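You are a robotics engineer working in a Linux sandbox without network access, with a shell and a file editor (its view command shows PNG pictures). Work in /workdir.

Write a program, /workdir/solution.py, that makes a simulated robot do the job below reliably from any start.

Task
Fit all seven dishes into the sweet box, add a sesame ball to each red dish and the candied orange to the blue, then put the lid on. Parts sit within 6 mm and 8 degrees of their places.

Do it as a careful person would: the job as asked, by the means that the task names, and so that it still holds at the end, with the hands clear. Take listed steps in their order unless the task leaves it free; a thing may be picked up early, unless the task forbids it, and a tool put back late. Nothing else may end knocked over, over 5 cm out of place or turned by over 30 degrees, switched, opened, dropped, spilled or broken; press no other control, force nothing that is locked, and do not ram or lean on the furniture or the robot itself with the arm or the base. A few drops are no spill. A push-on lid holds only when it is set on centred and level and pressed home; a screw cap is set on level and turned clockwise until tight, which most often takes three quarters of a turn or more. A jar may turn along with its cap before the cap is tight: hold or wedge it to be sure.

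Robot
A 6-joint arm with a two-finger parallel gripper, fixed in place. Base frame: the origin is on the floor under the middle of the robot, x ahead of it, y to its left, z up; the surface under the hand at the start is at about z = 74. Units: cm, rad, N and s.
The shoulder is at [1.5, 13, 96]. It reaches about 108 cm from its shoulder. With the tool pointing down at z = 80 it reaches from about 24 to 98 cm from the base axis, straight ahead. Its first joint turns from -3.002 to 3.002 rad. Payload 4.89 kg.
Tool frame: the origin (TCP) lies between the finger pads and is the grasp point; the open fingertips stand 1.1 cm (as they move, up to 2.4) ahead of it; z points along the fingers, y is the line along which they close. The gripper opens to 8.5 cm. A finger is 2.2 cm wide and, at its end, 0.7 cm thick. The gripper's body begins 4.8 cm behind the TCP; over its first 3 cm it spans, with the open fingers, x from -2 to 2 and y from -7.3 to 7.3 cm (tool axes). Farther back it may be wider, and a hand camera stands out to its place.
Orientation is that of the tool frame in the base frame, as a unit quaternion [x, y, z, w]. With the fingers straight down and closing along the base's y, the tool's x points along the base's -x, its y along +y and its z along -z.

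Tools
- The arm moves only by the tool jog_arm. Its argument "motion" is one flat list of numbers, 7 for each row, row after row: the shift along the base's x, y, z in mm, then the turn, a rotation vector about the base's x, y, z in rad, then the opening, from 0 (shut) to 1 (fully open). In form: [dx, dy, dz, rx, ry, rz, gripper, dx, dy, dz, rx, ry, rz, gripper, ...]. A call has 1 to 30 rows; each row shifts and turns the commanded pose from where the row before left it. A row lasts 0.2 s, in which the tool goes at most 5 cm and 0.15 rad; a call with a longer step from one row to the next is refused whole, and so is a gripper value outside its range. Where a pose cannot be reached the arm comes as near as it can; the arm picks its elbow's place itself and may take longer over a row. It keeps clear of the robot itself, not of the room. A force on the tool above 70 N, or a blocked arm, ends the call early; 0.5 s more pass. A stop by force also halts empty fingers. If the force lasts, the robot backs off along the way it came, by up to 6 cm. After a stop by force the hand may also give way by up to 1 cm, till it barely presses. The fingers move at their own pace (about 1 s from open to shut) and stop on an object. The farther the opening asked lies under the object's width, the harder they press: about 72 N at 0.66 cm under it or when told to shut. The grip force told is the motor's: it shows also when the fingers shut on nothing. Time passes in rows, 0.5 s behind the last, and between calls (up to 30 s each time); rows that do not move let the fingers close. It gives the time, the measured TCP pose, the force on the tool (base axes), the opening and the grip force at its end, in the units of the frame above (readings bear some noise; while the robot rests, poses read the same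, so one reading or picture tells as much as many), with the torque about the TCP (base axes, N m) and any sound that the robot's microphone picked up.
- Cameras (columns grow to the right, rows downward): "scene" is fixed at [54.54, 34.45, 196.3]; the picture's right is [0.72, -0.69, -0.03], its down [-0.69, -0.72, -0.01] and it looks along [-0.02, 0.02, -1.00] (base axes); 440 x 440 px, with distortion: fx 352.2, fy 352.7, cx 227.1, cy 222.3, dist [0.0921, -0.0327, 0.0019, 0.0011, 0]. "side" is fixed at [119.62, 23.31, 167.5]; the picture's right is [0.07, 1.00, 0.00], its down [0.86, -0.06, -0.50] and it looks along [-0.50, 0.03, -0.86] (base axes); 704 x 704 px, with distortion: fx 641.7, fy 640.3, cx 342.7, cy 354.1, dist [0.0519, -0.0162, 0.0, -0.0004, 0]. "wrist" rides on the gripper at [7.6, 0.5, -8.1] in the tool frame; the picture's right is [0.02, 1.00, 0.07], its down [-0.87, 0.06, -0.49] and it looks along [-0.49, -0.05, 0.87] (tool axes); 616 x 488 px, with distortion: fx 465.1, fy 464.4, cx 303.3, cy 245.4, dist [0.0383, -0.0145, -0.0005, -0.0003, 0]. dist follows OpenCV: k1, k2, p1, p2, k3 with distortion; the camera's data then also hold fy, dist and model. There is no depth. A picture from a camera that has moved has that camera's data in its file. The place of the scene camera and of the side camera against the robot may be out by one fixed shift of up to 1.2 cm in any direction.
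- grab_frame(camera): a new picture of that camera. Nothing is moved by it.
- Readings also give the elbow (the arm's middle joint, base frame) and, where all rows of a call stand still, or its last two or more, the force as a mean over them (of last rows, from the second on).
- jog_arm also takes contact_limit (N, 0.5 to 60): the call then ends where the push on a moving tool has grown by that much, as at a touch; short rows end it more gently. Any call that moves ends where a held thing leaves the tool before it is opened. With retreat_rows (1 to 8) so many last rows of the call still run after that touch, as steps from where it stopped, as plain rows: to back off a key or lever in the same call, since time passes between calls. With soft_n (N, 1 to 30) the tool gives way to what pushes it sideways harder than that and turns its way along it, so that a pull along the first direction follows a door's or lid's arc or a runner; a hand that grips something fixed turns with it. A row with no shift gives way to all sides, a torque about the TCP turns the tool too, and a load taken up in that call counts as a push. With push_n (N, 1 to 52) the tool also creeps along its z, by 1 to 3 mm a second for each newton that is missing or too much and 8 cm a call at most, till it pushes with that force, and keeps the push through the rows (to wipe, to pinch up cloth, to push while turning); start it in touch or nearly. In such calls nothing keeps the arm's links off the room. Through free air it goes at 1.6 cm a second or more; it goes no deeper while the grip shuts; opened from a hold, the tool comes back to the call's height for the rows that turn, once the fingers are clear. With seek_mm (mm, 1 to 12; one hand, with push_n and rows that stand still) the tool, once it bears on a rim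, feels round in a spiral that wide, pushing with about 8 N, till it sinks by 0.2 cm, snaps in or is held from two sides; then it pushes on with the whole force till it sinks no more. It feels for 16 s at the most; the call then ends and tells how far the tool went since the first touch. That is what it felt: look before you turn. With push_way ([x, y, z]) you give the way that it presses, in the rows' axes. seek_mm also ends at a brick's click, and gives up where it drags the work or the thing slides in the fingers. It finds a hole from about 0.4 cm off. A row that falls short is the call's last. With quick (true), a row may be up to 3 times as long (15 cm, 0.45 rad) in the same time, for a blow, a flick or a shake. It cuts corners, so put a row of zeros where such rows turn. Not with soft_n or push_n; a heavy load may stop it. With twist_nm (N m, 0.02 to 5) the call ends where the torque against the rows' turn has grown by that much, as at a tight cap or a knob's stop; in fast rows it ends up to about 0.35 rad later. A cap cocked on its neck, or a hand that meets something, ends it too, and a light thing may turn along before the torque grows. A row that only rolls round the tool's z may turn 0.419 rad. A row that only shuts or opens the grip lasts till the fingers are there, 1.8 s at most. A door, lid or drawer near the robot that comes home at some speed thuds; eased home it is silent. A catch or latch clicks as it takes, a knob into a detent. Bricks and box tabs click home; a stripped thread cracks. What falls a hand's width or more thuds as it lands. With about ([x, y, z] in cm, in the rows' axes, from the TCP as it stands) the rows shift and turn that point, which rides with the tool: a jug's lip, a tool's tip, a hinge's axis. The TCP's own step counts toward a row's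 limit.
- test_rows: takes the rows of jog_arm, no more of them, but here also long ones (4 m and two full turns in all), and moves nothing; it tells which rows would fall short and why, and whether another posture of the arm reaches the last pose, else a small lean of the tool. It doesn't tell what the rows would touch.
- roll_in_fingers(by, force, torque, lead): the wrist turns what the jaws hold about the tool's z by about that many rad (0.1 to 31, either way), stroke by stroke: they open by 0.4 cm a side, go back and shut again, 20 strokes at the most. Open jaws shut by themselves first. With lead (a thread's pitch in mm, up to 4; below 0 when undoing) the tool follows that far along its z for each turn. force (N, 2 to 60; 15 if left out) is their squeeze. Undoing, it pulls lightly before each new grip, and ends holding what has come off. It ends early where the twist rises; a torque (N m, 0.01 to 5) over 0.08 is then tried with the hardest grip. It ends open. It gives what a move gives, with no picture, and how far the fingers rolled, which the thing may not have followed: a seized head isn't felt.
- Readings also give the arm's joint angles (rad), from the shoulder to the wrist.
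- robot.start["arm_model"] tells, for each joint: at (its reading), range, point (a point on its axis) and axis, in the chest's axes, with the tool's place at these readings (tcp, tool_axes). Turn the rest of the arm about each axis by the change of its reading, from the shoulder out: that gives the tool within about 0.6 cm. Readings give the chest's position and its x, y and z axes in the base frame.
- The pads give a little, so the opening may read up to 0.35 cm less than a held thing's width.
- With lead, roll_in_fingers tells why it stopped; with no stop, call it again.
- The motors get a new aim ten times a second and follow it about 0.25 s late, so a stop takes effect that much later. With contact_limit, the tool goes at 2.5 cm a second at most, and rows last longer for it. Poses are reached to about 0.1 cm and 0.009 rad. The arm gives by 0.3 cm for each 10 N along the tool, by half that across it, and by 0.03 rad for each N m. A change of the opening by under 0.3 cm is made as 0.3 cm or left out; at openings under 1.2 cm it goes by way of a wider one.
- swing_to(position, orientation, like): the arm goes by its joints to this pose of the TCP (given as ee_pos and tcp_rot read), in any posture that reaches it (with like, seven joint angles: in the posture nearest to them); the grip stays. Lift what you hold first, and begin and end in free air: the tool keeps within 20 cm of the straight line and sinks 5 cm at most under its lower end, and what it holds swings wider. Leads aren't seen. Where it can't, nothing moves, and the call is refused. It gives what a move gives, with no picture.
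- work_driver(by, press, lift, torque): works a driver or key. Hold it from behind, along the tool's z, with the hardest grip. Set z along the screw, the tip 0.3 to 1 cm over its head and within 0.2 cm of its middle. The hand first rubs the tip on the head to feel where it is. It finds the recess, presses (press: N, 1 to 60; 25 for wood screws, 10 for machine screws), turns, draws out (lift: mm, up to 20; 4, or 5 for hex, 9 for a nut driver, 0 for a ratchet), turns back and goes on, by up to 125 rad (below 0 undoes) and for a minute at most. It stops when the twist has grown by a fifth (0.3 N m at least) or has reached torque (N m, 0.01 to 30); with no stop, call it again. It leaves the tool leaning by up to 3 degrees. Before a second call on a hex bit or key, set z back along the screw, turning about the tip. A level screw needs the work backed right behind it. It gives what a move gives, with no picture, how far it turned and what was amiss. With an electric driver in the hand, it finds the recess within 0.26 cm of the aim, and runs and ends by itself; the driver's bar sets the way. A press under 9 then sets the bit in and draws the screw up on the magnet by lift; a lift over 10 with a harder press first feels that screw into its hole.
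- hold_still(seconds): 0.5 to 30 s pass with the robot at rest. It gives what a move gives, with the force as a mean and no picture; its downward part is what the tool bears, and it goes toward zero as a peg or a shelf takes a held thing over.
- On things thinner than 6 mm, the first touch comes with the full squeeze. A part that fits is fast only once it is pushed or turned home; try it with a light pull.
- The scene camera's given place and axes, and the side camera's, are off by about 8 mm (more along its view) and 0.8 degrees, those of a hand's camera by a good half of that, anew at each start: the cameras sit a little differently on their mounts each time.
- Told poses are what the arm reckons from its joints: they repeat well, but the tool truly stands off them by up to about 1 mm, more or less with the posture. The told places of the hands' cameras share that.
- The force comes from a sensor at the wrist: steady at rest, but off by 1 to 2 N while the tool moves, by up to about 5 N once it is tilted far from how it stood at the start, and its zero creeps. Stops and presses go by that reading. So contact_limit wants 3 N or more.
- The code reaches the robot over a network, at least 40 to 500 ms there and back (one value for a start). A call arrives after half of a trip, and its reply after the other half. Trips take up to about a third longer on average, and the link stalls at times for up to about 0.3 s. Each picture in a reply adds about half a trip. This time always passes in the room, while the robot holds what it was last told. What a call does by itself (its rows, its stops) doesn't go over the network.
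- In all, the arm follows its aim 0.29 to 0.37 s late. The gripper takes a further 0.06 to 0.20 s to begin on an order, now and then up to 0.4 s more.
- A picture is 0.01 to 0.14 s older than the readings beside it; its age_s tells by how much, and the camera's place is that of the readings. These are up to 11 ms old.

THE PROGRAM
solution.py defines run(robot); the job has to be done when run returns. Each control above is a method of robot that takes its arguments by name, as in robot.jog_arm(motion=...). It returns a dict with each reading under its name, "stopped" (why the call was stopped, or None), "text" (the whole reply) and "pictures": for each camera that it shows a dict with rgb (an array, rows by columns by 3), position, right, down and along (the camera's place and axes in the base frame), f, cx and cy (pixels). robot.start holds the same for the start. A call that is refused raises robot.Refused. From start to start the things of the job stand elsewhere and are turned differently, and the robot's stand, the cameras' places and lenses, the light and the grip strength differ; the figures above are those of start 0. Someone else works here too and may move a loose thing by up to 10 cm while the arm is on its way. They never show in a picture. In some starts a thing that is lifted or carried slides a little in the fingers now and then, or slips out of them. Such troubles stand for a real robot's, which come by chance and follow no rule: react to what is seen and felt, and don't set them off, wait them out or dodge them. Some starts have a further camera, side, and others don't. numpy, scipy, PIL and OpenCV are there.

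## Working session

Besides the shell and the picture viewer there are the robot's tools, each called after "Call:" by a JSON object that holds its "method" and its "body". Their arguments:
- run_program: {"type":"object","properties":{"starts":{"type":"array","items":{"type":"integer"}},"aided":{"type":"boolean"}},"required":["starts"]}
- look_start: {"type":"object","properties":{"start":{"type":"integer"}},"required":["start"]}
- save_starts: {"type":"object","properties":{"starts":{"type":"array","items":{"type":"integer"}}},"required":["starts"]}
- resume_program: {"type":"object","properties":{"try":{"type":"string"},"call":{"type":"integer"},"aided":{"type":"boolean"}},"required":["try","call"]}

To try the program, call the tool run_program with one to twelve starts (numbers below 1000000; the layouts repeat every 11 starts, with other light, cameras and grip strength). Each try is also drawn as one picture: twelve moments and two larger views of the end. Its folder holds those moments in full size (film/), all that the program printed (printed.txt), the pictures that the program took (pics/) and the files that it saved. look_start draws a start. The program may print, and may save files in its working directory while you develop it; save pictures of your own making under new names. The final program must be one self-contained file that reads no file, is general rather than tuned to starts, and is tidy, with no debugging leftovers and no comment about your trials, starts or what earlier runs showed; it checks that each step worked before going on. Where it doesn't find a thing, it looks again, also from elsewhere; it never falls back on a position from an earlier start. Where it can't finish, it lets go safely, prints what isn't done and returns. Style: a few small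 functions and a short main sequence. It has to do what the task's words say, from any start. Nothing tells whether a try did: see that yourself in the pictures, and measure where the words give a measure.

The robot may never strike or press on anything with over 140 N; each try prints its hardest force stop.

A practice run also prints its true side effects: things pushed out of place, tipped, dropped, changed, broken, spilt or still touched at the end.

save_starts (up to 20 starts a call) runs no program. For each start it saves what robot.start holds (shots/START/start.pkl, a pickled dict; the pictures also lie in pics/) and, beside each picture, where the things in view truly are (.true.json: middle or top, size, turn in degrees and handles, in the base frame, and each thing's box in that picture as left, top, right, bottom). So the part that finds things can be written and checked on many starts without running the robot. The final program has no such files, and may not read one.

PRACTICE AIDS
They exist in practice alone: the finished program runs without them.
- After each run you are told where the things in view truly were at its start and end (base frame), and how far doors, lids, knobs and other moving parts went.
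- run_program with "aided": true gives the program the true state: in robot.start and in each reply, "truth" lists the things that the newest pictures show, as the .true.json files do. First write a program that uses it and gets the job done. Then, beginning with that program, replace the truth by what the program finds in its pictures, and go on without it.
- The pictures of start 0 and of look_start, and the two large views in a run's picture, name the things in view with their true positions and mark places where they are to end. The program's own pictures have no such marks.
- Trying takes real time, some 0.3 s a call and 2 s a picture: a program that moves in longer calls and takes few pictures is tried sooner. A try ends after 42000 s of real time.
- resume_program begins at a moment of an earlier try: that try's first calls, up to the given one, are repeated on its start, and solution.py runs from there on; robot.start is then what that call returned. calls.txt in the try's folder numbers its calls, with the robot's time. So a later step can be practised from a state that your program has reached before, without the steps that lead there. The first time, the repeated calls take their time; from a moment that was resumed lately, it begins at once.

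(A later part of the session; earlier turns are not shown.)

View /workdir/dev/m1.png

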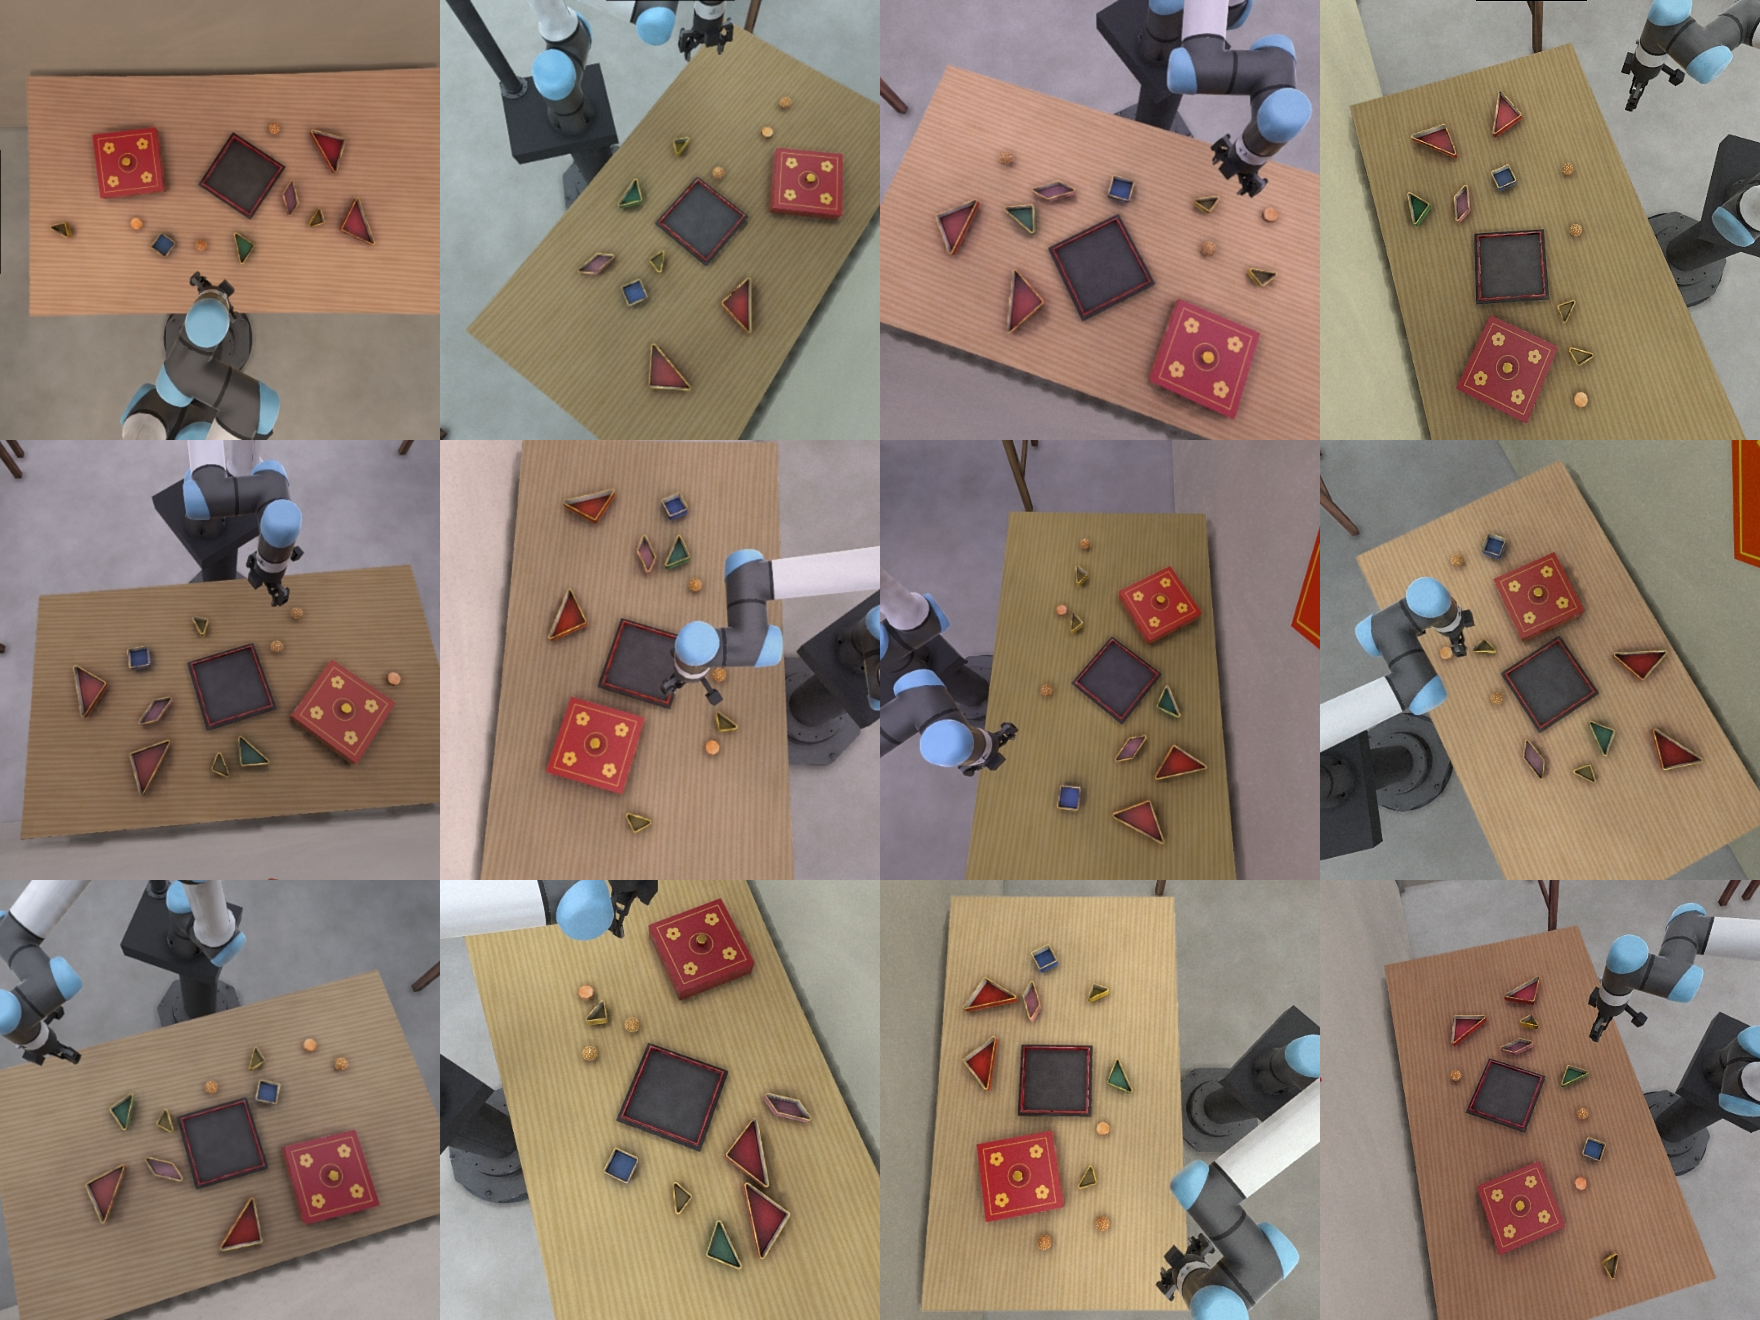

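```bash
cd /workdir && python3 -c "
import pickle,numpy as np,json
for i in range(20):
    d=pickle.load(open(f'shots/{i}/start.pkl','rb'))
    m=d['arm_model']
    print(i,m['point'][0],d['chest position'],d['chest axes'],m['range'][0],m['range'][-1], list(d['pictures']))
    t={}
    for c in ['scene','side','wrist']:
        for x in json.load(open(f'shots/{i}/pics/000_{c}.true.json'))['things']:
            t[(x['name'],tuple(x['centre']))]=x
    if i<11:
      print('    ',sorted([(round(np.hypot(x['centre'][0]-m['point'][0][0],x['centre'][1]-m['point'][0][1])),x['name'][:5]) for x in t.values()]))
    for x in t.values():
        if x['name'].startswith('sweet'): print('     ',x)
print(pickle.load(open(f'shots/3/start.pkl','rb'))['arm_model'])
"
```

```text
0 [6.0, 0.0, 0.0] [-0.01, 0.02, 96.0] [[1.0, 0.0, 0.0], [0.0, 1.0, 0.0], [0.0, 0.0, 1.0]] [-2.96706, 2.96706] [-3.05433, 3.05433] ['scene', 'wrist', 'side']
     [(51, 'sesam'), (52, 'mediu'), (53, 'squar'), (63, 'candi'), (71, 'small'), (73, 'slant'), (75, 'small'), (77, 'large'), (83, 'box l'), (94, 'sesam'), (95, 'large')]
1 [6.0, 0.0, 0.0] [0.01, 0.0, 96.0] [[1.0, 0.0, 0.0], [0.0, 1.0, 0.0], [0.0, 0.0, 1.0]] [-2.96706, 2.96706] [-3.05433, 3.05433] ['scene', 'wrist', 'side']
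     [(35, 'mediu'), (37, 'small'), (51, 'slant'), (53, 'sesam'), (57, 'small'), (63, 'squar'), (66, 'candi'), (73, 'sesam'), (81, 'box l'), (82, 'large'), (88, 'large')]
2 [6.0, 0.0, 0.0] [0.0, 0.0, 96.01] [[1.0, -0.0004, 0.0], [0.0004, 1.0, 0.0], [0.0, 0.0, 1.0]] [-2.96706, 2.96706] [-3.05433, 3.05433] ['scene', 'wrist', 'side']
     [(49, 'squar'), (53, 'small'), (58, 'slant'), (61, 'sesam'), (63, 'candi'), (66, 'sesam'), (69, 'mediu'), (72, 'sweet'), (78, 'small'), (85, 'large'), (90, 'large'), (95, 'box l')]
      {'name': 'sweet box', 'centre': [61.4, 46.6, 75.4], 'size': [23.5, 23.5, 2.2], 'yaw': -8.0, 'tilt': 0, 'foot_top_z': [74.3, 76.5], 'box': [157, 356, 377, 491]}
3 [6.0, 0.0, 0.0] [-0.0, -0.02, 96.02] [[1.0, 0.0005, 0.0], [-0.0005, 1.0, 0.0], [0.0, 0.0, 1.0]] [-2.96706, 2.96706] [-3.05433, 3.05433] ['scene', 'wrist', 'side']
     [(53, 'sesam'), (56, 'sesam'), (64, 'small'), (69, 'small'), (76, 'squar'), (77, 'candi'), (81, 'large'), (87, 'box l'), (88, 'slant'), (100, 'large'), (101, 'mediu')]
4 [6.0, 0.0, 0.0] [0.01, 0.01, 96.0] [[1.0, -0.0002, 0.0], [0.0002, 1.0, 0.0], [0.0, 0.0, 1.0]] [-2.96706, 2.96706] [-3.05433, 3.05433] ['scene', 'wrist', 'side']
     [(39, 'small'), (48, 'sesam'), (54, 'sesam'), (56, 'squar'), (62, 'sweet'), (72, 'slant'), (73, 'large'), (83, 'box l'), (85, 'mediu'), (87, 'candi'), (87, 'small'), (88, 'large')]
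      {'name': 'sweet box', 'centre': [33.4, 55.3, 74.5], 'size': [24.4, 24.4, 2.3], 'yaw': -18.0, 'tilt': 0, 'foot_top_z': [73.3, 75.6], 'box': [291, 145, 557, 358]}
5 [6.0, 0.0, 0.0] [-0.0, 0.01, 96.0] [[1.0, 0.0, 0.0], [0.0, 1.0, 0.0], [0.0, 0.0, 1.0]] [-2.96706, 2.96706] [-3.05433, 3.05433] ['scene', 'wrist', 'side']
     [(40, 'sesam'), (44, 'small'), (50, 'candi'), (51, 'sesam'), (59, 'mediu'), (61, 'sweet'), (68, 'slant'), (70, 'squar'), (79, 'box l'), (79, 'small'), (83, 'large'), (90, 'large')]
      {'name': 'sweet box', 'centre': [39.3, 51.2, 75.6], 'size': [22.0, 22.0, 2.1], 'yaw': -53.0, 'tilt': 0, 'foot_top_z': [74.6, 76.6], 'box': [191, 146, 483, 403]}
6 [6.0, 0.0, 0.0] [0.01, 0.01, 95.98] [[1.0, 0.0, 0.0], [0.0, 1.0, 0.0], [0.0, 0.0, 1.0]] [-2.96706, 2.96706] [-3.05433, 3.05433] ['scene', 'wrist', 'side']
     [(47, 'sesam'), (55, 'candi'), (58, 'small'), (68, 'small'), (70, 'squar'), (78, 'sesam'), (80, 'slant'), (89, 'mediu'), (90, 'box l'), (93, 'large'), (96, 'large')]
7 [6.0, 0.0, 0.0] [-0.0, 0.0, 96.0] [[1.0, 0.0, 0.0], [0.0, 1.0, 0.0], [0.0, 0.0, 1.0]] [-2.96706, 2.96706] [-3.05433, 3.05433] ['scene', 'wrist', 'side']
     [(52, 'candi'), (56, 'sesam'), (62, 'slant'), (62, 'small'), (73, 'sweet'), (78, 'small'), (81, 'sesam'), (85, 'mediu'), (86, 'box l'), (92, 'squar'), (103, 'large'), (105, 'large')]
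      {'name': 'sweet box', 'centre': [77.7, 14.9, 75.1], 'size': [23.6, 23.6, 2.2], 'yaw': -69.0, 'tilt': 0, 'foot_top_z': [74.0, 76.2], 'box': [-10, 201, 325, 463]}
8 [6.0, 0.0, 0.0] [-0.0, -0.01, 96.0] [[1.0, 0.0, 0.0], [0.0, 1.0, 0.0], [0.0, 0.0, 1.0]] [-2.96706, 2.96706] [-3.05433, 3.05433] ['scene', 'wrist', 'side']
     [(48, 'small'), (51, 'sesam'), (54, 'candi'), (59, 'squar'), (63, 'mediu'), (63, 'small'), (66, 'sesam'), (77, 'slant'), (87, 'large'), (90, 'box l'), (97, 'large')]
9 [6.0, 0.0, 0.0] [-0.0, 0.0, 96.0] [[1.0, -0.0002, 0.0], [0.0002, 1.0, 0.0], [0.0, 0.0, 1.0]] [-2.96706, 2.96706] [-3.05433, 3.05433] ['scene', 'wrist', 'side']
     [(42, 'sesam'), (49, 'small'), (50, 'candi'), (50, 'squar'), (55, 'sesam'), (61, 'sweet'), (67, 'small'), (78, 'mediu'), (79, 'large'), (82, 'box l'), (87, 'large'), (90, 'slant')]
      {'name': 'sweet box', 'centre': [54.5, 37.2, 74.1], 'size': [22.6, 22.6, 2.1], 'yaw': -77.0, 'tilt': 0, 'foot_top_z': [73.0, 75.1], 'box': [-30, 186, 259, 392]}
10 [6.0, 0.0, 0.0] [0.0, 0.01, 96.0] [[1.0, 0.0002, 0.0], [-0.0002, 1.0, 0.0], [0.0, 0.0, 1.0]] [-2.96706, 2.96706] [-3.05433, 3.05433] ['scene', 'wrist', 'side']
     [(51, 'mediu'), (58, 'candi'), (65, 'small'), (69, 'small'), (73, 'sesam'), (84, 'slant'), (87, 'squar'), (88, 'box l'), (91, 'sesam'), (97, 'large'), (99, 'large')]
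11 [6.0, 0.0, 0.0] [0.02, -0.01, 96.01] [[1.0, 0.0, 0.0], [0.0, 1.0, 0.0], [0.0, 0.0, 1.0]] [-2.96706, 2.96706] [-3.05433, 3.05433] ['scene', 'wrist', 'side']
      {'name': 'sweet box', 'centre': [67.5, 44.7, 75.1], 'size': [21.9, 21.9, 2.0], 'yaw': -78.0, 'tilt': 0, 'foot_top_z': [74.0, 76.1], 'box': [393, 244, 625, 429]}
12 [6.0, 0.0, 0.0] [-0.01, 0.0, 96.0] [[1.0, 0.0, 0.0], [0.0, 1.0, 0.0], [0.0, 0.0, 1.0]] [-2.96706, 2.96706] [-3.05433, 3.05433] ['scene', 'wrist', 'side']
      {'name': 'sweet box', 'centre': [50.9, 33.3, 75.9], 'size': [21.9, 21.9, 2.0], 'yaw': -55.0, 'tilt': 0, 'foot_top_z': [74.9, 77.0], 'box': [138, 102, 442, 380]}
13 [6.0, 0.0, 0.0] [0.0, 0.01, 96.0] [[1.0, 0.0, 0.0], [0.0, 1.0, 0.0], [0.0, 0.0, 1.0]] [-2.96706, 2.96706] [-3.05433, 3.05433] ['scene', 'wrist', 'side']
14 [6.0, 0.0, 0.0] [-0.01, -0.01, 96.0] [[1.0, 0.0005, 0.0], [-0.0005, 1.0, 0.0], [0.0, 0.0, 1.0]] [-2.96706, 2.96706] [-3.05433, 3.05433] ['scene', 'wrist', 'side']
15 [6.0, 0.0, 0.0] [-0.0, 0.01, 96.01] [[1.0, -0.0002, 0.0], [0.0002, 1.0, 0.0], [0.0, 0.0, 1.0]] [-2.96706, 2.96706] [-3.05433, 3.05433] ['scene', 'wrist', 'side']
16 [6.0, 0.0, 0.0] [0.0, 0.0, 96.0] [[1.0, 0.0, 0.0], [0.0, 1.0, 0.0], [0.0, 0.0, 1.0]] [-2.96706, 2.96706] [-3.05433, 3.05433] ['scene', 'wrist', 'side']
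17 [6.0, 0.0, 0.0] [0.0, -0.0, 96.01] [[1.0, -0.0003, 0.0], [0.0003, 1.0, 0.0], [0.0, 0.0, 1.0]] [-2.96706, 2.96706] [-3.05433, 3.05433] ['scene', 'wrist', 'side']
18 [6.0, 0.0, 0.0] [-0.02, 0.01, 96.02] [[1.0, 0.0001, 0.0], [-0.0001, 1.0, 0.0], [0.0, 0.0, 1.0]] [-2.96706, 2.96706] [-3.05433, 3.05433] ['scene', 'wrist', 'side']
19 [6.0, 0.0, 0.0] [0.0, -0.01, 95.99] [[1.0, -0.0003, 0.0], [0.0003, 1.0, 0.0], [0.0, 0.0, 1.0]] [-2.96706, 2.96706] [-3.05433, 3.05433] ['scene', 'wrist', 'side']
{'at': [-0.55973, -0.06754, 0.0, 2.01882, 1.9525, 1.5708, -0.56182], 'range': [[-2.96706, 2.96706], [-1.65806, 1.95477], [0.0, 0.0], [0.03491, 2.86234], [-1.15192, 4.76475], [-2.96706, 2.96706], [-3.05433, 3.05433]], 'point': [[6.0, 0.0, 0.0], [13.33, 11.69, 0.0], [13.33, 11.69, 0.0], [3.94, 2.12, 42.4], [34.78, -17.21, 27.84], [41.53, -6.45, 27.84], [50.01, -11.76, 17.85]], 'axis': [[0.0, 0.0, 1.0], [0.531, 0.8474, 0.0], [0.0, 0.0, 0.0], [0.531, 0.8474, 0.0], [-0.531, -0.8474, 0.0], [-0.8474, 0.531, -0.0011], [0.001, -0.0006, -1.0]], 'slides': [False, False, False, False, False, False, False], 'tcp': [50.02, -11.77, 3.65], 'tool_axes': [[-1.0, -0.0021, -0.001], [-0.0021, 1.0, -0.0006], [0.001, -0.0006, -1.0]]}
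```

Call:
{"method": "look_start", "body": {"start": 7}}

```text
time: 0.0
ee_pos: [56.09, 30.65, 100.0]
tcp_rot: [0.0, 1.0, 0.001, 0.0]
ft_force: [0.0, 0.0, 0.0]
ft_torque: [0.0, 0.0, 0.0]
gripper_width: 8.51
gripper_force: 0.0
joint angles: [0.318, 0.243, 0.0, 1.669, 1.911, 1.569, 0.318]
elbow: [15.48, 3.9, 137.3]
chest position: [-0.0, 0.0, 96.0]
chest axes: [[1.0, 0.0, 0.0], [0.0, 1.0, 0.0], [0.0, 0.0, 1.0]]
pictures: runs/003_start7/pics/000_scene.png, runs/003_start7/pics/000_wrist.png, runs/003_start7/pics/000_side.png
```

View /workdir/runs/003_start7/pics/000_side.png

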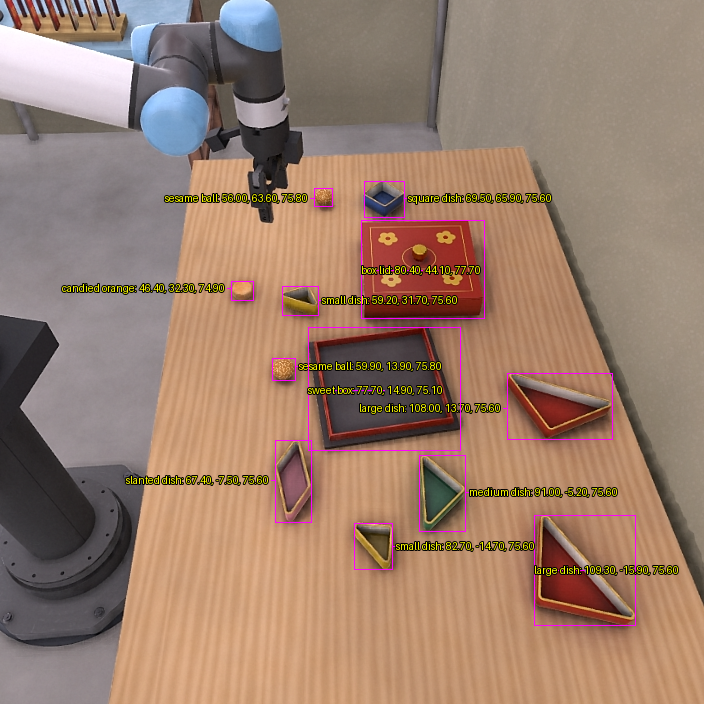

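View /workdir/runs/003_start7/pics/000_wrist.png

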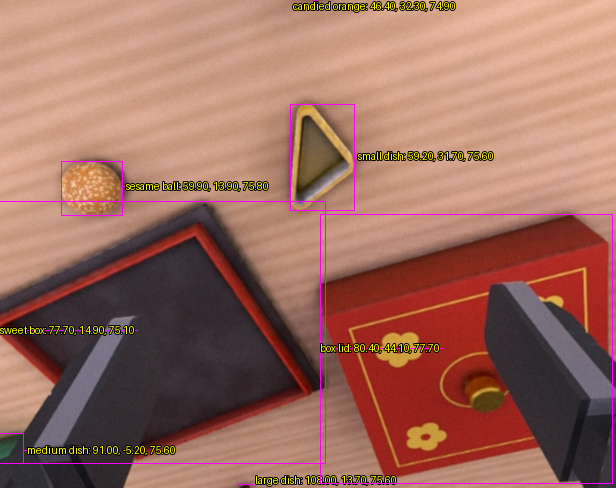

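```bash
cd /workdir && python3 -c "
import cv2
a=cv2.imread('shots/5/pics/000_wrist.png'); b=cv2.imread('shots/12/pics/000_wrist.png')
import numpy as np
cv2.imwrite('dev/a.png',cv2.resize(np.hstack([a,b]),None,fx=1.5,fy=1.5,interpolation=cv2.INTER_CUBIC))
"; cat shots/7/pics/000_side.true.json
```

```text
{"time_s": 0.0, "things": [{"name": "large dish", "centre": [108.0, 13.7, 75.6], "size": [17.5, 9.4, 3.2], "yaw": 170.0, "tilt": 0, "foot_top_z": [74.0, 77.2], "box": [507, 373, 612, 439]}, {"name": "large dish", "centre": [109.3, -15.9, 75.6], "size": [17.5, 9.4, 3.2], "yaw": 134.0, "tilt": 0, "foot_top_z": [74.0, 77.2], "box": [534, 515, 635, 625]}, {"name": "medium dish", "centre": [91.0, -5.2, 75.6], "size": [11.7, 6.5, 3.2], "yaw": -79.0, "tilt": 0, "foot_top_z": [74.0, 77.2], "box": [419, 455, 465, 531]}, {"name": "small dish", "centre": [82.7, -14.7, 75.6], "size": [7.5, 4.5, 3.2], "yaw": -39.0, "tilt": 0, "foot_top_z": [74.0, 77.2], "box": [354, 523, 392, 569]}, {"name": "small dish", "centre": [59.2, 31.7, 75.6], "size": [7.5, 4.5, 3.2], "yaw": -11.0, "tilt": 0, "foot_top_z": [74.0, 77.2], "box": [282, 286, 318, 315]}, {"name": "square dish", "centre": [69.5, 65.9, 75.6], "size": [6.9, 6.9, 3.2], "yaw": -121.0, "tilt": 0, "foot_top_z": [74.0, 77.2], "box": [364, 181, 404, 217]}, {"name": "slanted dish", "centre": [67.4, -7.5, 75.6], "size": [12.5, 4.8, 3.2], "yaw": 116.0, "tilt": 0, "foot_top_z": [74.0, 77.2], "box": [275, 440, 311, 522]}, {"name": "sesame ball", "centre": [59.9, 13.9, 75.8], "size": [4.2, 4.0, 3.6], "yaw": -175.0, "tilt": 0, "foot_top_z": [74.0, 77.6], "box": [272, 358, 295, 380]}, {"name": "sesame ball", "centre": [56.0, 63.6, 75.8], "size": [4.2, 4.0, 3.6], "yaw": -146.0, "tilt": 0, "foot_top_z": [74.0, 77.6], "box": [314, 188, 332, 206]},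 {"name": "candied orange", "centre": [46.4, 32.3, 74.9], "size": [4.2, 4.2, 1.9], "yaw": 118.0, "tilt": 0, "foot_top_z": [74.0, 75.9], "box": [231, 281, 253, 300]}, {"name": "box lid", "centre": [80.4, 44.1, 77.7], "size": [22.8, 22.8, 7.5], "yaw": -168.0, "tilt": 0, "foot_top_z": [74.0, 81.4], "box": [361, 220, 484, 318]}, {"name": "sweet box", "centre": [77.7, 14.9, 75.1], "size": [23.6, 23.6, 2.2], "yaw": -69.0, "tilt": 0, "foot_top_z": [74.0, 76.2], "box": [308, 327, 460, 450]}]}
```

View /workdir/dev/a.png

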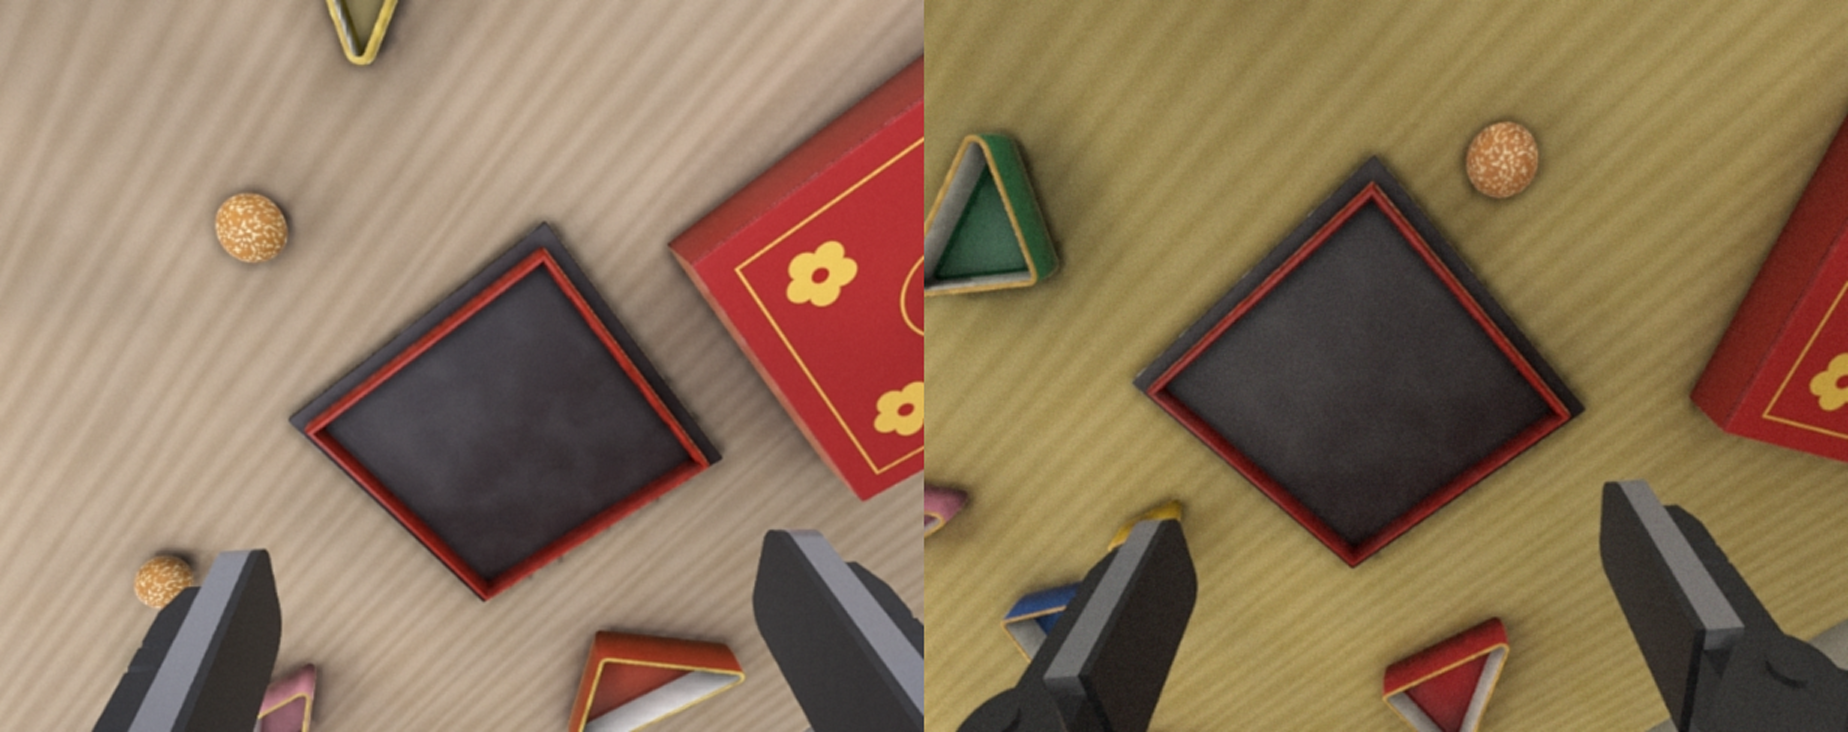

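```bash
cd /workdir && cat > dev/base.py <<'EOF'
import pickle, time
import numpy as np
from scipy.spatial.transform import Rotation as Rot
DOWN = Rot.from_quat([0,1,0,0])
LOG=[]
def wrap(a): return (a+np.pi)%(2*np.pi)-np.pi
class Arm:
    def __init__(s, robot): s.r=robot; s.last=robot.start
    @property
    def p(s): return np.array(s.last['ee_pos'])
    @property
    def R(s): return Rot.from_quat(s.last['tcp_rot'])
    def go(s,p,R=None,g=1.0,step=4.0,**kw):
        R=s.R if R is None else R
        d=np.array(p)-s.p; rv=(R*s.R.inv()).as_rotvec()
        n=int(max(1,np.ceil(np.linalg.norm(d)/step),np.ceil(np.linalg.norm(rv)/0.13)))
        row=list(d*10/n)+list(rv/n)+[g]
        while n>0:
            k=min(n,30); n-=k
            s.last=s.r.jog_arm(motion=[float(v) for v in row]*k,**kw)
            if s.last['stopped']: print('stopped',s.last['stopped']); break
        return s.last
    def err(s,p,R): return np.round(s.p-p,3), np.round((s.R*R.inv()).as_rotvec(),4)
    def snap(s,tag,cam='wrist'):
        r=s.r.grab_frame(camera=cam); r['tag']=tag; r['last']={k:v for k,v in s.last.items() if k!='pictures'}; LOG.append(r); return r
def tool(yaw,tilt=0.0): return Rot.from_euler('z',yaw)*DOWN*Rot.from_euler('y',tilt)
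def save(): pickle.dump(LOG,open('log.pkl','wb'))
EOF
cat dev/base.py > solution.py; cat >> solution.py <<'EOF'
def run(robot):
    a=Arm(robot)
    print([m for m in dir(robot) if not m.startswith('_')])
    T=robot.start['truth']; print(T)
    T=T['things'] if isinstance(T,dict) else T
    things=[(t['name'],t['centre']) for t in T if not t['name'].startswith('sweet')]+[('box',[50.9,33.3,75.9])]
    first=True
    for name,c in things:
        c=np.array(c); b=np.arctan2(c[1],c[0]-6)
        big=name.startswith('box')
        views=[(0,0.3,34 if big else 24),(0,0,30 if big else 20)]
        if np.hypot(*c[:2])<75: views+=[(1.4,0.2,32 if big else 22),(-1.4,-0.2,32 if big else 22)]
        if name=='box lid': views+=[(0,-0.4,32),(0.8,-0.3,30)]
        if name=='box': views+=[(-2.6,0.1,32),(0,0.1,45),(2.6,0.1,32)]
        for dy,tilt,dist in views:
            R=tool(b+dy,tilt)
            p=c-R.apply(np.array([7.6,0,-8.1])+dist*np.array([-0.4,0,0.917]))
            t0=time.time(); r=a.go(p,R); t1=time.time()
            s=a.snap(name); t2=time.time()
            print(name,a.err(p,R),r['time'],s.get('ee_pos'),r['ee_pos'],s.get('tcp_rot'),r['tcp_rot'],round(t1-t0,2),round(t2-t1,2))
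            if first:
                print(r['text'],list(r),list(r['pictures'])); print(s['text'],list(s)); first=False
    print(robot.test_rows(motion=[900,0,0,0,0,0,1]))
    save()
EOF
```

```text
(no output)
```

Call:
{"method": "run_program", "body": {"starts": [1], "aided": true}}

```text
start 1: the program ran to its end; ended at 165 s after 95 calls; force stops 0; side effects: none; picture: runs/004_start1/film.png
truly, at the start (base frame, cm): large dish middle [79.5, 36.1, 76.4], turned 163.0 degrees; large dish middle [93.6, 9.3, 76.4], turned -152.0 degrees; medium dish middle [38.2, 13.7, 76.4], turned -45.0 degrees; small dish middle [60.9, 15.8, 76.4], turned 157.0 degrees; small dish middle [23.4, 32.6, 76.4], turned 132.0 degrees; square dish middle [68.8, 7.0, 76.4], turned -80.0 degrees; slanted dish middle [57.2, -2.5, 76.4], turned -63.0 degrees; sesame ball middle [17.0, 72.4, 76.6], turned -77.0 degrees; sesame ball middle [36.6, 42.9, 76.6], turned 48.0 degrees; candied orange middle [26.1, 63.2, 75.8], turned -166.0 degrees; box lid middle [47.5, 69.2, 78.4], turned -111.0 degrees
truly, at the end (base frame, cm): large dish middle [79.5, 36.1, 76.4], turned 163.0 degrees; large dish middle [93.6, 9.3, 76.4], turned -152.0 degrees; medium dish middle [38.2, 13.7, 76.4], turned -45.0 degrees; small dish middle [60.9, 15.8, 76.4], turned 157.0 degrees; small dish middle [23.4, 32.6, 76.4], turned 132.0 degrees; square dish middle [68.8, 7.0, 76.4], turned -80.0 degrees; slanted dish middle [57.2, -2.5, 76.4], turned -63.0 degrees; sesame ball middle [17.0, 72.4, 76.6], turned -77.0 degrees; sesame ball middle [36.6, 42.9, 76.6], turned 48.0 degrees; candied orange middle [26.1, 63.2, 75.8], turned -166.0 degrees; box lid middle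 [47.5, 69.2, 78.4], turned -111.0 degrees; sweet box middle [50.9, 33.3, 75.9], turned -55.0 degrees
150.6 None [44.08, 39.74, 95.55] None [0.37, 0.924, -0.041, 0.092] 2.04 0.6
box (array([ 0.046, -0.053,  0.043]), array([ 0.002 , -0.0022, -0.001 ])) 153.7 None [52.11, 36.07, 97.6] None [0.83, 0.555, 0.043, -0.028] 1.17 0.55
box (array([-0.188,  0.142,  0.062]), array([-0.0027,  0.0003,  0.0036])) 159.0 None [45.06, 29.25, 110.0] None [-0.315, 0.948, -0.017, -0.048] 1.94 0.62
box (array([-0.069, -0.024,  0.043]), array([-0.001 ,  0.0018,  0.0015])) 164.1 None [53.87, 33.57, 97.6] None [0.998, 0.049, 0.049, -0.002] 1.82 0.53
{'stopped': None, 'text': 'would fall short: row 1 (row 1: joint 3 at its end (1 is at the shoulder); short by 53.1 cm and 0.0 rad; no clear posture reaches the last pose from here)', 'would fall short': 'row 1 (row 1: joint 3 at its end (1 is at the shoulder); short by 53.1 cm and 0.0 rad; no clear posture reaches the last pose from here)', 'truth': [{'name': 'large dish', 'centre': [79.5, 36.1, 76.4], 'size': [16.3, 8.8, 3.0], 'yaw': 163.0, 'tilt': 0, 'foot_top_z': [74.9, 77.9]}, {'name': 'large dish', 'centre': [93.6, 9.3, 76.4], 'size': [16.3, 8.8, 3.0], 'yaw': -152.0, 'tilt': 0, 'foot_top_z': [74.9, 77.9]}, {'name': 'medium dish', 'centre': [38.2, 13.7, 76.4], 'size': [10.8, 6.1, 3.0], 'yaw': -45.0, 'tilt': 0, 'foot_top_z': [74.9, 77.9]}, {'name': 'small dish', 'centre': [60.9, 15.8, 76.4], 'size': [7.0, 4.1, 3.0], 'yaw': 157.0, 'tilt': 0, 'foot_top_z': [74.9, 77.9]}, {'name': 'small dish', 'centre': [23.4, 32.6, 76.4], 'size': [7.0, 4.1, 3.0], 'yaw': 132.0, 'tilt': 0, 'foot_top_z': [74.9, 77.9]}, {'name': 'square dish', 'centre': [68.8, 7.0, 76.4], 'size': [6.4, 6.4, 3.0], 'yaw': -80.0, 'tilt': 0, 'foot_top_z': [74.9, 77.9]}, {'name': 'slanted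 dish', 'centre': [57.2, -2.5, 76.4], 'size': [11.6, 4.5, 3.0], 'yaw': -63.0, 'tilt': 0, 'foot_top_z': [74.9, 77.9]}, {'name': 'sesame ball', 'centre': [17.0, 72.4, 76.6], 'size': [3.9, 3.7, 3.3], 'yaw': -77.0, 'tilt': 0, 'foot_top_z': [74.9, 78.3]}, {'name': 'sesame ball', 'centre': [36.6, 42.9, 76.6], 'size': [3.9, 3.7, 3.3], 'yaw': 48.0, 'tilt': 0, 'foot_top_z': [74.9, 78.3]}, {'name': 'candied orange', 'centre': [26.1, 63.2, 75.8], 'size': [3.9, 3.9, 1.8], 'yaw': -166.0, 'tilt': 0, 'foot_top_z': [74.9, 76.7]}, {'name': 'box lid', 'centre': [47.5, 69.2, 78.4], 'size': [21.1, 21.1, 7.0], 'yaw': -111.0, 'tilt': 0, 'foot_top_z': [74.9, 81.9]}, {'name': 'sweet box', 'centre': [50.9, 33.3, 75.9], 'size': [21.9, 21.9, 2.0], 'yaw': -55.0, 'tilt': 0, 'foot_top_z': [74.9, 77.0]}], 'pictures': {}}
```

```bash
cd /workdir && ls runs/004_start1 runs/004_start1/pics | head -30; cut -c1-330 runs/004_start1/printed.txt | head -70; head -8 runs/004_start1/calls.txt | cut -c1-250
```

```text
runs/004_start1:
calls.txt
film
film.png
log.pkl
pics
printed.txt
solution.py

runs/004_start1/pics:
000_scene.json
000_scene.png
000_side.json
000_side.png
000_wrist.json
000_wrist.png
002_wrist.json
002_wrist.png
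005_wrist.json
005_wrist.png
007_wrist.json
007_wrist.png
009_wrist.json
009_wrist.png
012_wrist.json
012_wrist.png
014_wrist.json
014_wrist.png
016_wrist.json
016_wrist.png
['Refused', 'start']
[{'name': 'large dish', 'centre': [79.5, 36.1, 76.4], 'size': [16.3, 8.8, 3.0], 'yaw': 163.0, 'tilt': 0, 'foot_top_z': [74.9, 77.9]}, {'name': 'large dish', 'centre': [93.6, 9.3, 76.4], 'size': [16.3, 8.8, 3.0], 'yaw': -152.0, 'tilt': 0, 'foot_top_z': [74.9, 77.9]}, {'name': 'medium dish', 'centre': [38.2, 13.7, 76.4], 'size': [
large dish (array([-1.574,  0.13 ,  0.142]), array([ 0.0004, -0.0097, -0.0096])) 4.8 None [79.9, 37.2, 90.42] None [-0.219, 0.965, -0.034, -0.141] 1.78 0.55
time: 4.8
ee_pos: [79.9, 37.2, 90.42]
tcp_rot: [-0.219, 0.965, -0.034, -0.141]
ft_force: [-0.1, -0.3, -0.2]
ft_torque: [0.02, 0.02, 0.0]
gripper_width: 8.51
gripper_force: 0.0
joint angles: [0.316, 1.292, 0.0, 0.054, 1.058, 1.611, -0.124]
elbow: [44.59, 13.29, 107.71]
out of reach, approached as far as the arm can: row 19 (row 19: joint 3 at its end (1 is at the shoulder); short by 1.6 cm and 0.017 rad)
joints allow a turn about the tool's z of: [3.142, -2.793]
chest position: [0.01, 0.0, 96.0]
chest axes: [[1.0, -0.0001, 0.0], [0.0001, 1.0, 0.0], [0.0, 0.0, 1.0]] ['stopped', 'text', 'time', 'ee_pos', 'tcp_rot', 'ft_force', 'ft_torque', 'gripper_width', 'gripper_force', 'joint angles', 'elbow', 'out of reach, approached as far as the arm can', "joints allow a turn about the tool's z of", 'chest position', 'chest axes',
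taken ['stopped', 'text', 'taken', 'truth', 'pictures', 'tag', 'last']
large dish (array([ 0.009, -0.004,  0.13 ]), array([-0.0014,  0.0058, -0.0025])) 6.6 None [79.15, 35.92, 86.77] None [-0.225, 0.974, 0.0, -0.003] 0.68 0.57
large dish (array([-5.957,  8.968, -1.348]), array([ 0.0324, -0.1103,  0.1236])) 9.3 None [89.83, 18.5, 88.93] None [-0.115, 0.989, -0.004, -0.093] 0.99 0.52
large dish (array([-0.022,  0.032, -0.03 ]), array([ 0.0057,  0.0063, -0.0038])) 11.0 None [93.18, 9.29, 86.61] None [-0.051, 0.999, 0.003, -0.003] 0.6 0.49
medium dish (array([ 0.006,  0.089, -0.018]), array([-0.0048, -0.014 ,  0.0063])) 14.9 None [40.23, 14.65, 90.26] None [-0.2, 0.969, -0.034, -0.14] 1.46 0.62
medium dish (array([ 0.068, -0.053,  0.   ]), array([-0.0008,  0.0039, -0.0036])) 16.6 None [37.9, 13.49, 86.64] None [-0.198, 0.98, 0.0, -0.002] 0.6 0.46
medium dish (array([-0.06 , -0.   ,  0.008]), array([-0.0014,  0.002 ,  0.0034])) 19.9 None [37.86, 14.89, 88.48] None [0.781, -0.616, 0.078, 0.063] 1.21 0.54
medium dish (array([ 0.088, -0.034,  0.095]), array([-0.0024,  0.0004, -0.0026])) 25.4 None [36.35, 16.67, 88.09] None [0.477, 0.873, -0.049, 0.088] 2.03 0.6
small dish (array([-0.074,  0.082, -0.028]), array([ 0.0028,  0.0065, -0.0008])) 28.6 None [62.94, 16.49, 90.25] None [-0.138, 0.979, -0.019, -0.151] 1.21 0.5
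small dish (array([ 0.014, -0.059,  0.07 ]), array([-0.0017, -0.0023, -0.0012])) 30.3 None [60.53, 15.63, 86.71] None [-0.139, 0.99, -0.001, 0.001] 0.6 0.46
small dish (array([ 0.004,  0.095, -0.022]), array([0.004 , 0.0029, 0.0027])) 33.6 None [60.77, 17.11, 88.45] None [0.742, -0.663, 0.072, 0.066] 1.22 0.52
small dish (array([0.058, 0.083, 0.015]), array([ 0.0025, -0.0004, -0.0037])) 39.2 None [59.4, 19.1, 88.01] None [0.53, 0.842, -0.052, 0.084] 2.44 0.62
small dish (array([0.074, 0.02 , 0.102]), array([-0.0031, -0.0016,  0.0066])) 43.9 None [24.51, 34.56, 90.38] None [-0.511, 0.846, -0.079, -0.128] 1.94 0.57
small dish (array([-0.032, -0.027, -0.08 ]), array([ 0.0041,  0.0048, -0.0055])) 45.6 None [23.18, 32.22, 86.56] None [-0.512, 0.859, 0.003, -0.001] 0.7 0.66
small dish (array([-0.015, -0.041, -0.002]), array([-0.0024, -0.0023,  0.0042])) 48.8 None [22.42, 33.31, 88.47] None [0.942, -0.321, 0.096, 0.033] 1.44 0.52
small dish (array([0.004, 0.047, 0.045]), array([-0.0042, -0.0003, -0.002 ])) 54.3 None [20.01, 33.77, 88.04] None [0.159, 0.982, -0.018, 0.099] 2.25 0.63
square dish (array([ 0.014, -0.064, -0.028]), array([ 0.0042,  0.0019, -0.0024])) 58.4 None [71.0, 7.18, 90.25] None [-0.054, 0.987, -0.006, -0.15] 1.5 0.5
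square dish (array([0.038, 0.084, 0.07 ]), array([-0.002 , -0.0001, -0.0009])) 60.1 None [68.44, 7.04, 86.71] None [-0.055, 0.998, -0.001, 0.0] 0.59 0.56
square dish (array([-0.043,  0.03 ,  0.008]), array([-0.0013, -0.0003,  0.0001])) 63.4 None [68.83, 8.25, 88.48] None [-0.682, 0.724, -0.069, -0.073] 1.13 0.49
square dish (array([-0.076, -0.004,  0.035]), array([-0.0021,  0.0032, -0.0056])) 68.8 None [67.73, 10.43, 88.03] None [0.6, 0.794, -0.062, 0.079] 2.16 0.63
slanted dish (array([ 0.003, -0.093, -0.088]), array([0.007 , 0.0012, 0.0012])) 72.2 None [59.4, -2.7, 90.19] None [0.023, 0.988, 0.007, -0.15] 1.32 0.56
slanted dish (array([-0.02,  0.03, -0.  ]), array([0.    , 0.    , 0.0028])) 74.0 None [56.78, -2.45, 86.64] None [0.023, 1.0, 0.0, 0.0] 0.69 0.62
slanted dish (array([-0.056, -0.043,  0.038]), array([-0.0014, -0.0033,  0.0005])) 77.3 None [57.41, -1.35, 88.51] None [-0.622, 0.776, -0.064, -0.077] 1.27 0.6
slanted dish (array([0.035, 0.052, 0.125]), array([-0.0013, -0.0022, -0.001 ])) 82.9 None [56.8, 1.1, 88.12] None [0.66, 0.745, -0.066, 0.076] 2.23 0.86
sesame ball (array([-0.16 , -0.174, -0.068]), array([-0.002 , -0.0023,  0.0022])) 89.0 None [17.17, 74.4, 90.41] None [-0.645, 0.749, -0.099, -0.113] 2.39 0.84
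sesame ball (array([ 0.05 , -0.055, -0.06 ]), array([-0.0013,  0.0015,  0.0007])) 90.7 None [16.99, 71.95, 86.78] None [-0.652, 0.758, 0.0, -0.001] 0.63 0.65
sesame ball (array([0.02 , 0.134, 0.038]), array([-0.0031,  0.0036, -0.0038])) 94.0 None [15.86, 72.92, 88.71] None [0.982, -0.161, 0.097, 0.018] 1.25 0.7
sesame ball (array([ 0.064, -0.048,  0.055]), array([-0.004 ,  0.0016, -0.0003])) 99.5 None [13.49, 72.28, 88.25] None [-0.01, 0.995, -0.001, 0.099] 2.23 0.68
sesame ball (array([ 0.023, -0.111,  0.002]), array([0.0008, 0.0055, 0.0025])) 102.7 None [37.9, 44.58, 90.48] None [-0.454, 0.878, -0.067, -0.135] 1.45 0.63
sesame ball (array([-0.048,  0.106, -0.02 ]), array([-0.0035, -0.0063,  0.002 ])) 104.4 None [36.32, 42.68, 86.82] None [-0.459, 0.889, -0.003, 0.002] 0.72 0.58
sesame ball (array([ 0.03 , -0.069,  0.038]), array([ 0.0031, -0.0011, -0.0035])) 107.7 None [35.77, 43.7, 88.71] None [0.918, -0.385, 0.092, 0.037] 1.25 0.62
sesame ball (array([-0.009, -0.071,  0.065]), array([ 0.0086, -0.0013, -0.0023])) 113.1 None [33.37, 44.38, 88.26] None [0.223, 0.97, -0.018, 0.097] 2.05 0.54
candied orange (array([ 0.033, -0.096, -0.028]), array([-0.003 ,  0.0016,  0.0018])) 117.0 None [26.8, 65.2, 89.65] None [-0.584, 0.797, -0.089, -0.122] 1.45 0.52
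candied orange (array([0.021, 0.091, 0.01 ]), array([ 0.0028, -0.0004, -0.0015])) 118.7 None [26.0, 62.91, 86.05] None [-0.59, 0.808, 0.001, 0.001] 0.58 0.57
candied orange (array([-0.015, -0.023,  0.088]), array([0.0006, 0.0001, 0.0083])) 122.0 None [25.0, 63.74, 87.96] None [0.968, -0.232, 0.097, 0.023] 1.25 0.81
candied orange (array([ 0.021,  0.101, -0.155]), array([ 0.0003,  0.0012, -0.0056])) 127.5 None [22.58, 63.79, 87.24] None [0.071, 0.993, -0.007, 0.099] 2.1 0.55
box lid (array([-2.07 , -0.673, -1.16 ]), array([ 0.0261, -0.0392, -0.0906])) 130.6 None [45.99, 69.46, 101.06] None [-0.448, 0.885, -0.066, -0.11] 1.16 0.66
box lid (array([ 0.013,  0.053, -0.05 ]), array([-0.0017, -0.001 , -0.004 ])) 132.4 None [45.25, 65.48, 97.76] None [-0.491, 0.871, -0.001, 0.0] 0.68 0.56
box lid (array([-0.052, -0.018,  0.048]), array([ 0.0028, -0.0013,  0.0027])) 134.3 None [40.73, 57.98, 95.99] None [-0.484, 0.852, 0.099, 0.174] 0.68 0.84
box lid (array([ 0.067, -0.034, -0.013]), array([ 0.0006,  0.0012, -0.0013])) 136.9 None [50.12, 59.56, 95.63] None [0.783, -0.603, -0.119, -0.091] 1.01 0.6
box (array([-0.024, -0.018,  0.03 ]), array([0.0011, 0.0029, 0.0018])) 140.2 None [51.75, 33.93, 99.75] None [-0.311, 0.938, -0.046, -0.143] 1.21 0.64
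box (array([-0.036,  0.031, -0.05 ]), array([-0.0057, -0.0019,  0.0028])) 141.9 None [47.33, 30.71, 95.26] None [-0.315, 0.949, -0.003, 0.0] 0.61 0.55
box (array([ 0.035, -0.038,  0.036]), array([-0.004 ,  0.0069, -0.0047])) 145.2 None [51.33, 32.48, 97.79] None [0.846, -0.523, 0.083, 0.056] 1.17 0.54
box (array([-0.079,  0.009, -0.137]), array([-0.0066,  0.0042, -0.0007])) 150.6 None [44.08, 39.74, 95.55] None [0.37, 0.924, -0.041, 0.092] 2.04 0.6
box (array([ 0.046, -0.053,  0.043]), array([ 0.002 , -0.0022, -0.001 ])) 153.7 None [52.11, 36.07, 97.6] None [0.83, 0.555, 0.043, -0.028] 1.17 0.55
box (array([-0.188,  0.142,  0.062]), array([-0.0027,  0.0003,  0.0036])) 159.0 None [45.06, 29.25, 110.0] None [-0.315, 0.948, -0.017, -0.048] 1.94 0.62
box (array([-0.069, -0.024,  0.043]), array([-0.001 ,  0.0018,  0.0015])) 164.1 None [53.87, 33.57, 97.6] None [0.998, 0.049, 0.049, -0.002] 1.82 0.53
{'stopped': None, 'text': 'would fall short: row 1 (row 1: joint 3 at its end (1 is at the shoulder); short by 53.1 cm and 0.0 rad; no clear posture reaches the last pose from here)', 'would fall short': 'row 1 (row 1: joint 3 at its end (1 is at the shoulder); short by 53.1 cm and 0.0 rad; no clear posture reaches the last pose
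1 4.8 s jog_arm
2 5.0 s grab_frame
3 6.6 s jog_arm
4 6.7 s grab_frame
5 9.3 s jog_arm
6 9.5 s grab_frame
7 11.0 s jog_arm
8 11.1 s grab_frame
```

```bash
cd /workdir && python3 -c "
import pickle,cv2,numpy as np
L=pickle.load(open('runs/004_start1/log.pkl','rb'))
print([(i,l['tag']) for i,l in enumerate(L)])
def m(ids,fn):
    ims=[L[i]['pictures']['wrist']['rgb'][:,:,::-1] for i in ids]
    cv2.imwrite(fn,np.vstack([np.hstack(ims[k:k+3]) for k in range(0,len(ims),3)]))
m([0,4,8,16,20,24,32,37,40],'dev/a.png')
print(list(L[0]['last']))
"; grep -o "\[[^]]*\]$" runs/004_start1/printed.txt | sed -n 10,12p
```

```text
[(0, 'large dish'), (1, 'large dish'), (2, 'large dish'), (3, 'large dish'), (4, 'medium dish'), (5, 'medium dish'), (6, 'medium dish'), (7, 'medium dish'), (8, 'small dish'), (9, 'small dish'), (10, 'small dish'), (11, 'small dish'), (12, 'small dish'), (13, 'small dish'), (14, 'small dish'), (15, 'small dish'), (16, 'square dish'), (17, 'square dish'), (18, 'square dish'), (19, 'square dish'), (20, 'slanted dish'), (21, 'slanted dish'), (22, 'slanted dish'), (23, 'slanted dish'), (24, 'sesame ball'), (25, 'sesame ball'), (26, 'sesame ball'), (27, 'sesame ball'), (28, 'sesame ball'), (29, 'sesame ball'), (30, 'sesame ball'), (31, 'sesame ball'), (32, 'candied orange'), (33, 'candied orange'), (34, 'candied orange'), (35, 'candied orange'), (36, 'box lid'), (37, 'box lid'), (38, 'box lid'), (39, 'box lid'), (40, 'box'), (41, 'box'), (42, 'box'), (43, 'box'), (44, 'box'), (45, 'box'), (46, 'box')]
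['stopped', 'text', 'time', 'ee_pos', 'tcp_rot', 'ft_force', 'ft_torque', 'gripper_width', 'gripper_force', 'joint angles', 'elbow', 'out of reach, approached as far as the arm can', "joints allow a turn about the tool's z of", 'chest position', 'chest axes', 'truth']
[]
['stopped', 'text', 'taken', 'truth', 'pictures', 'tag', 'last']
```

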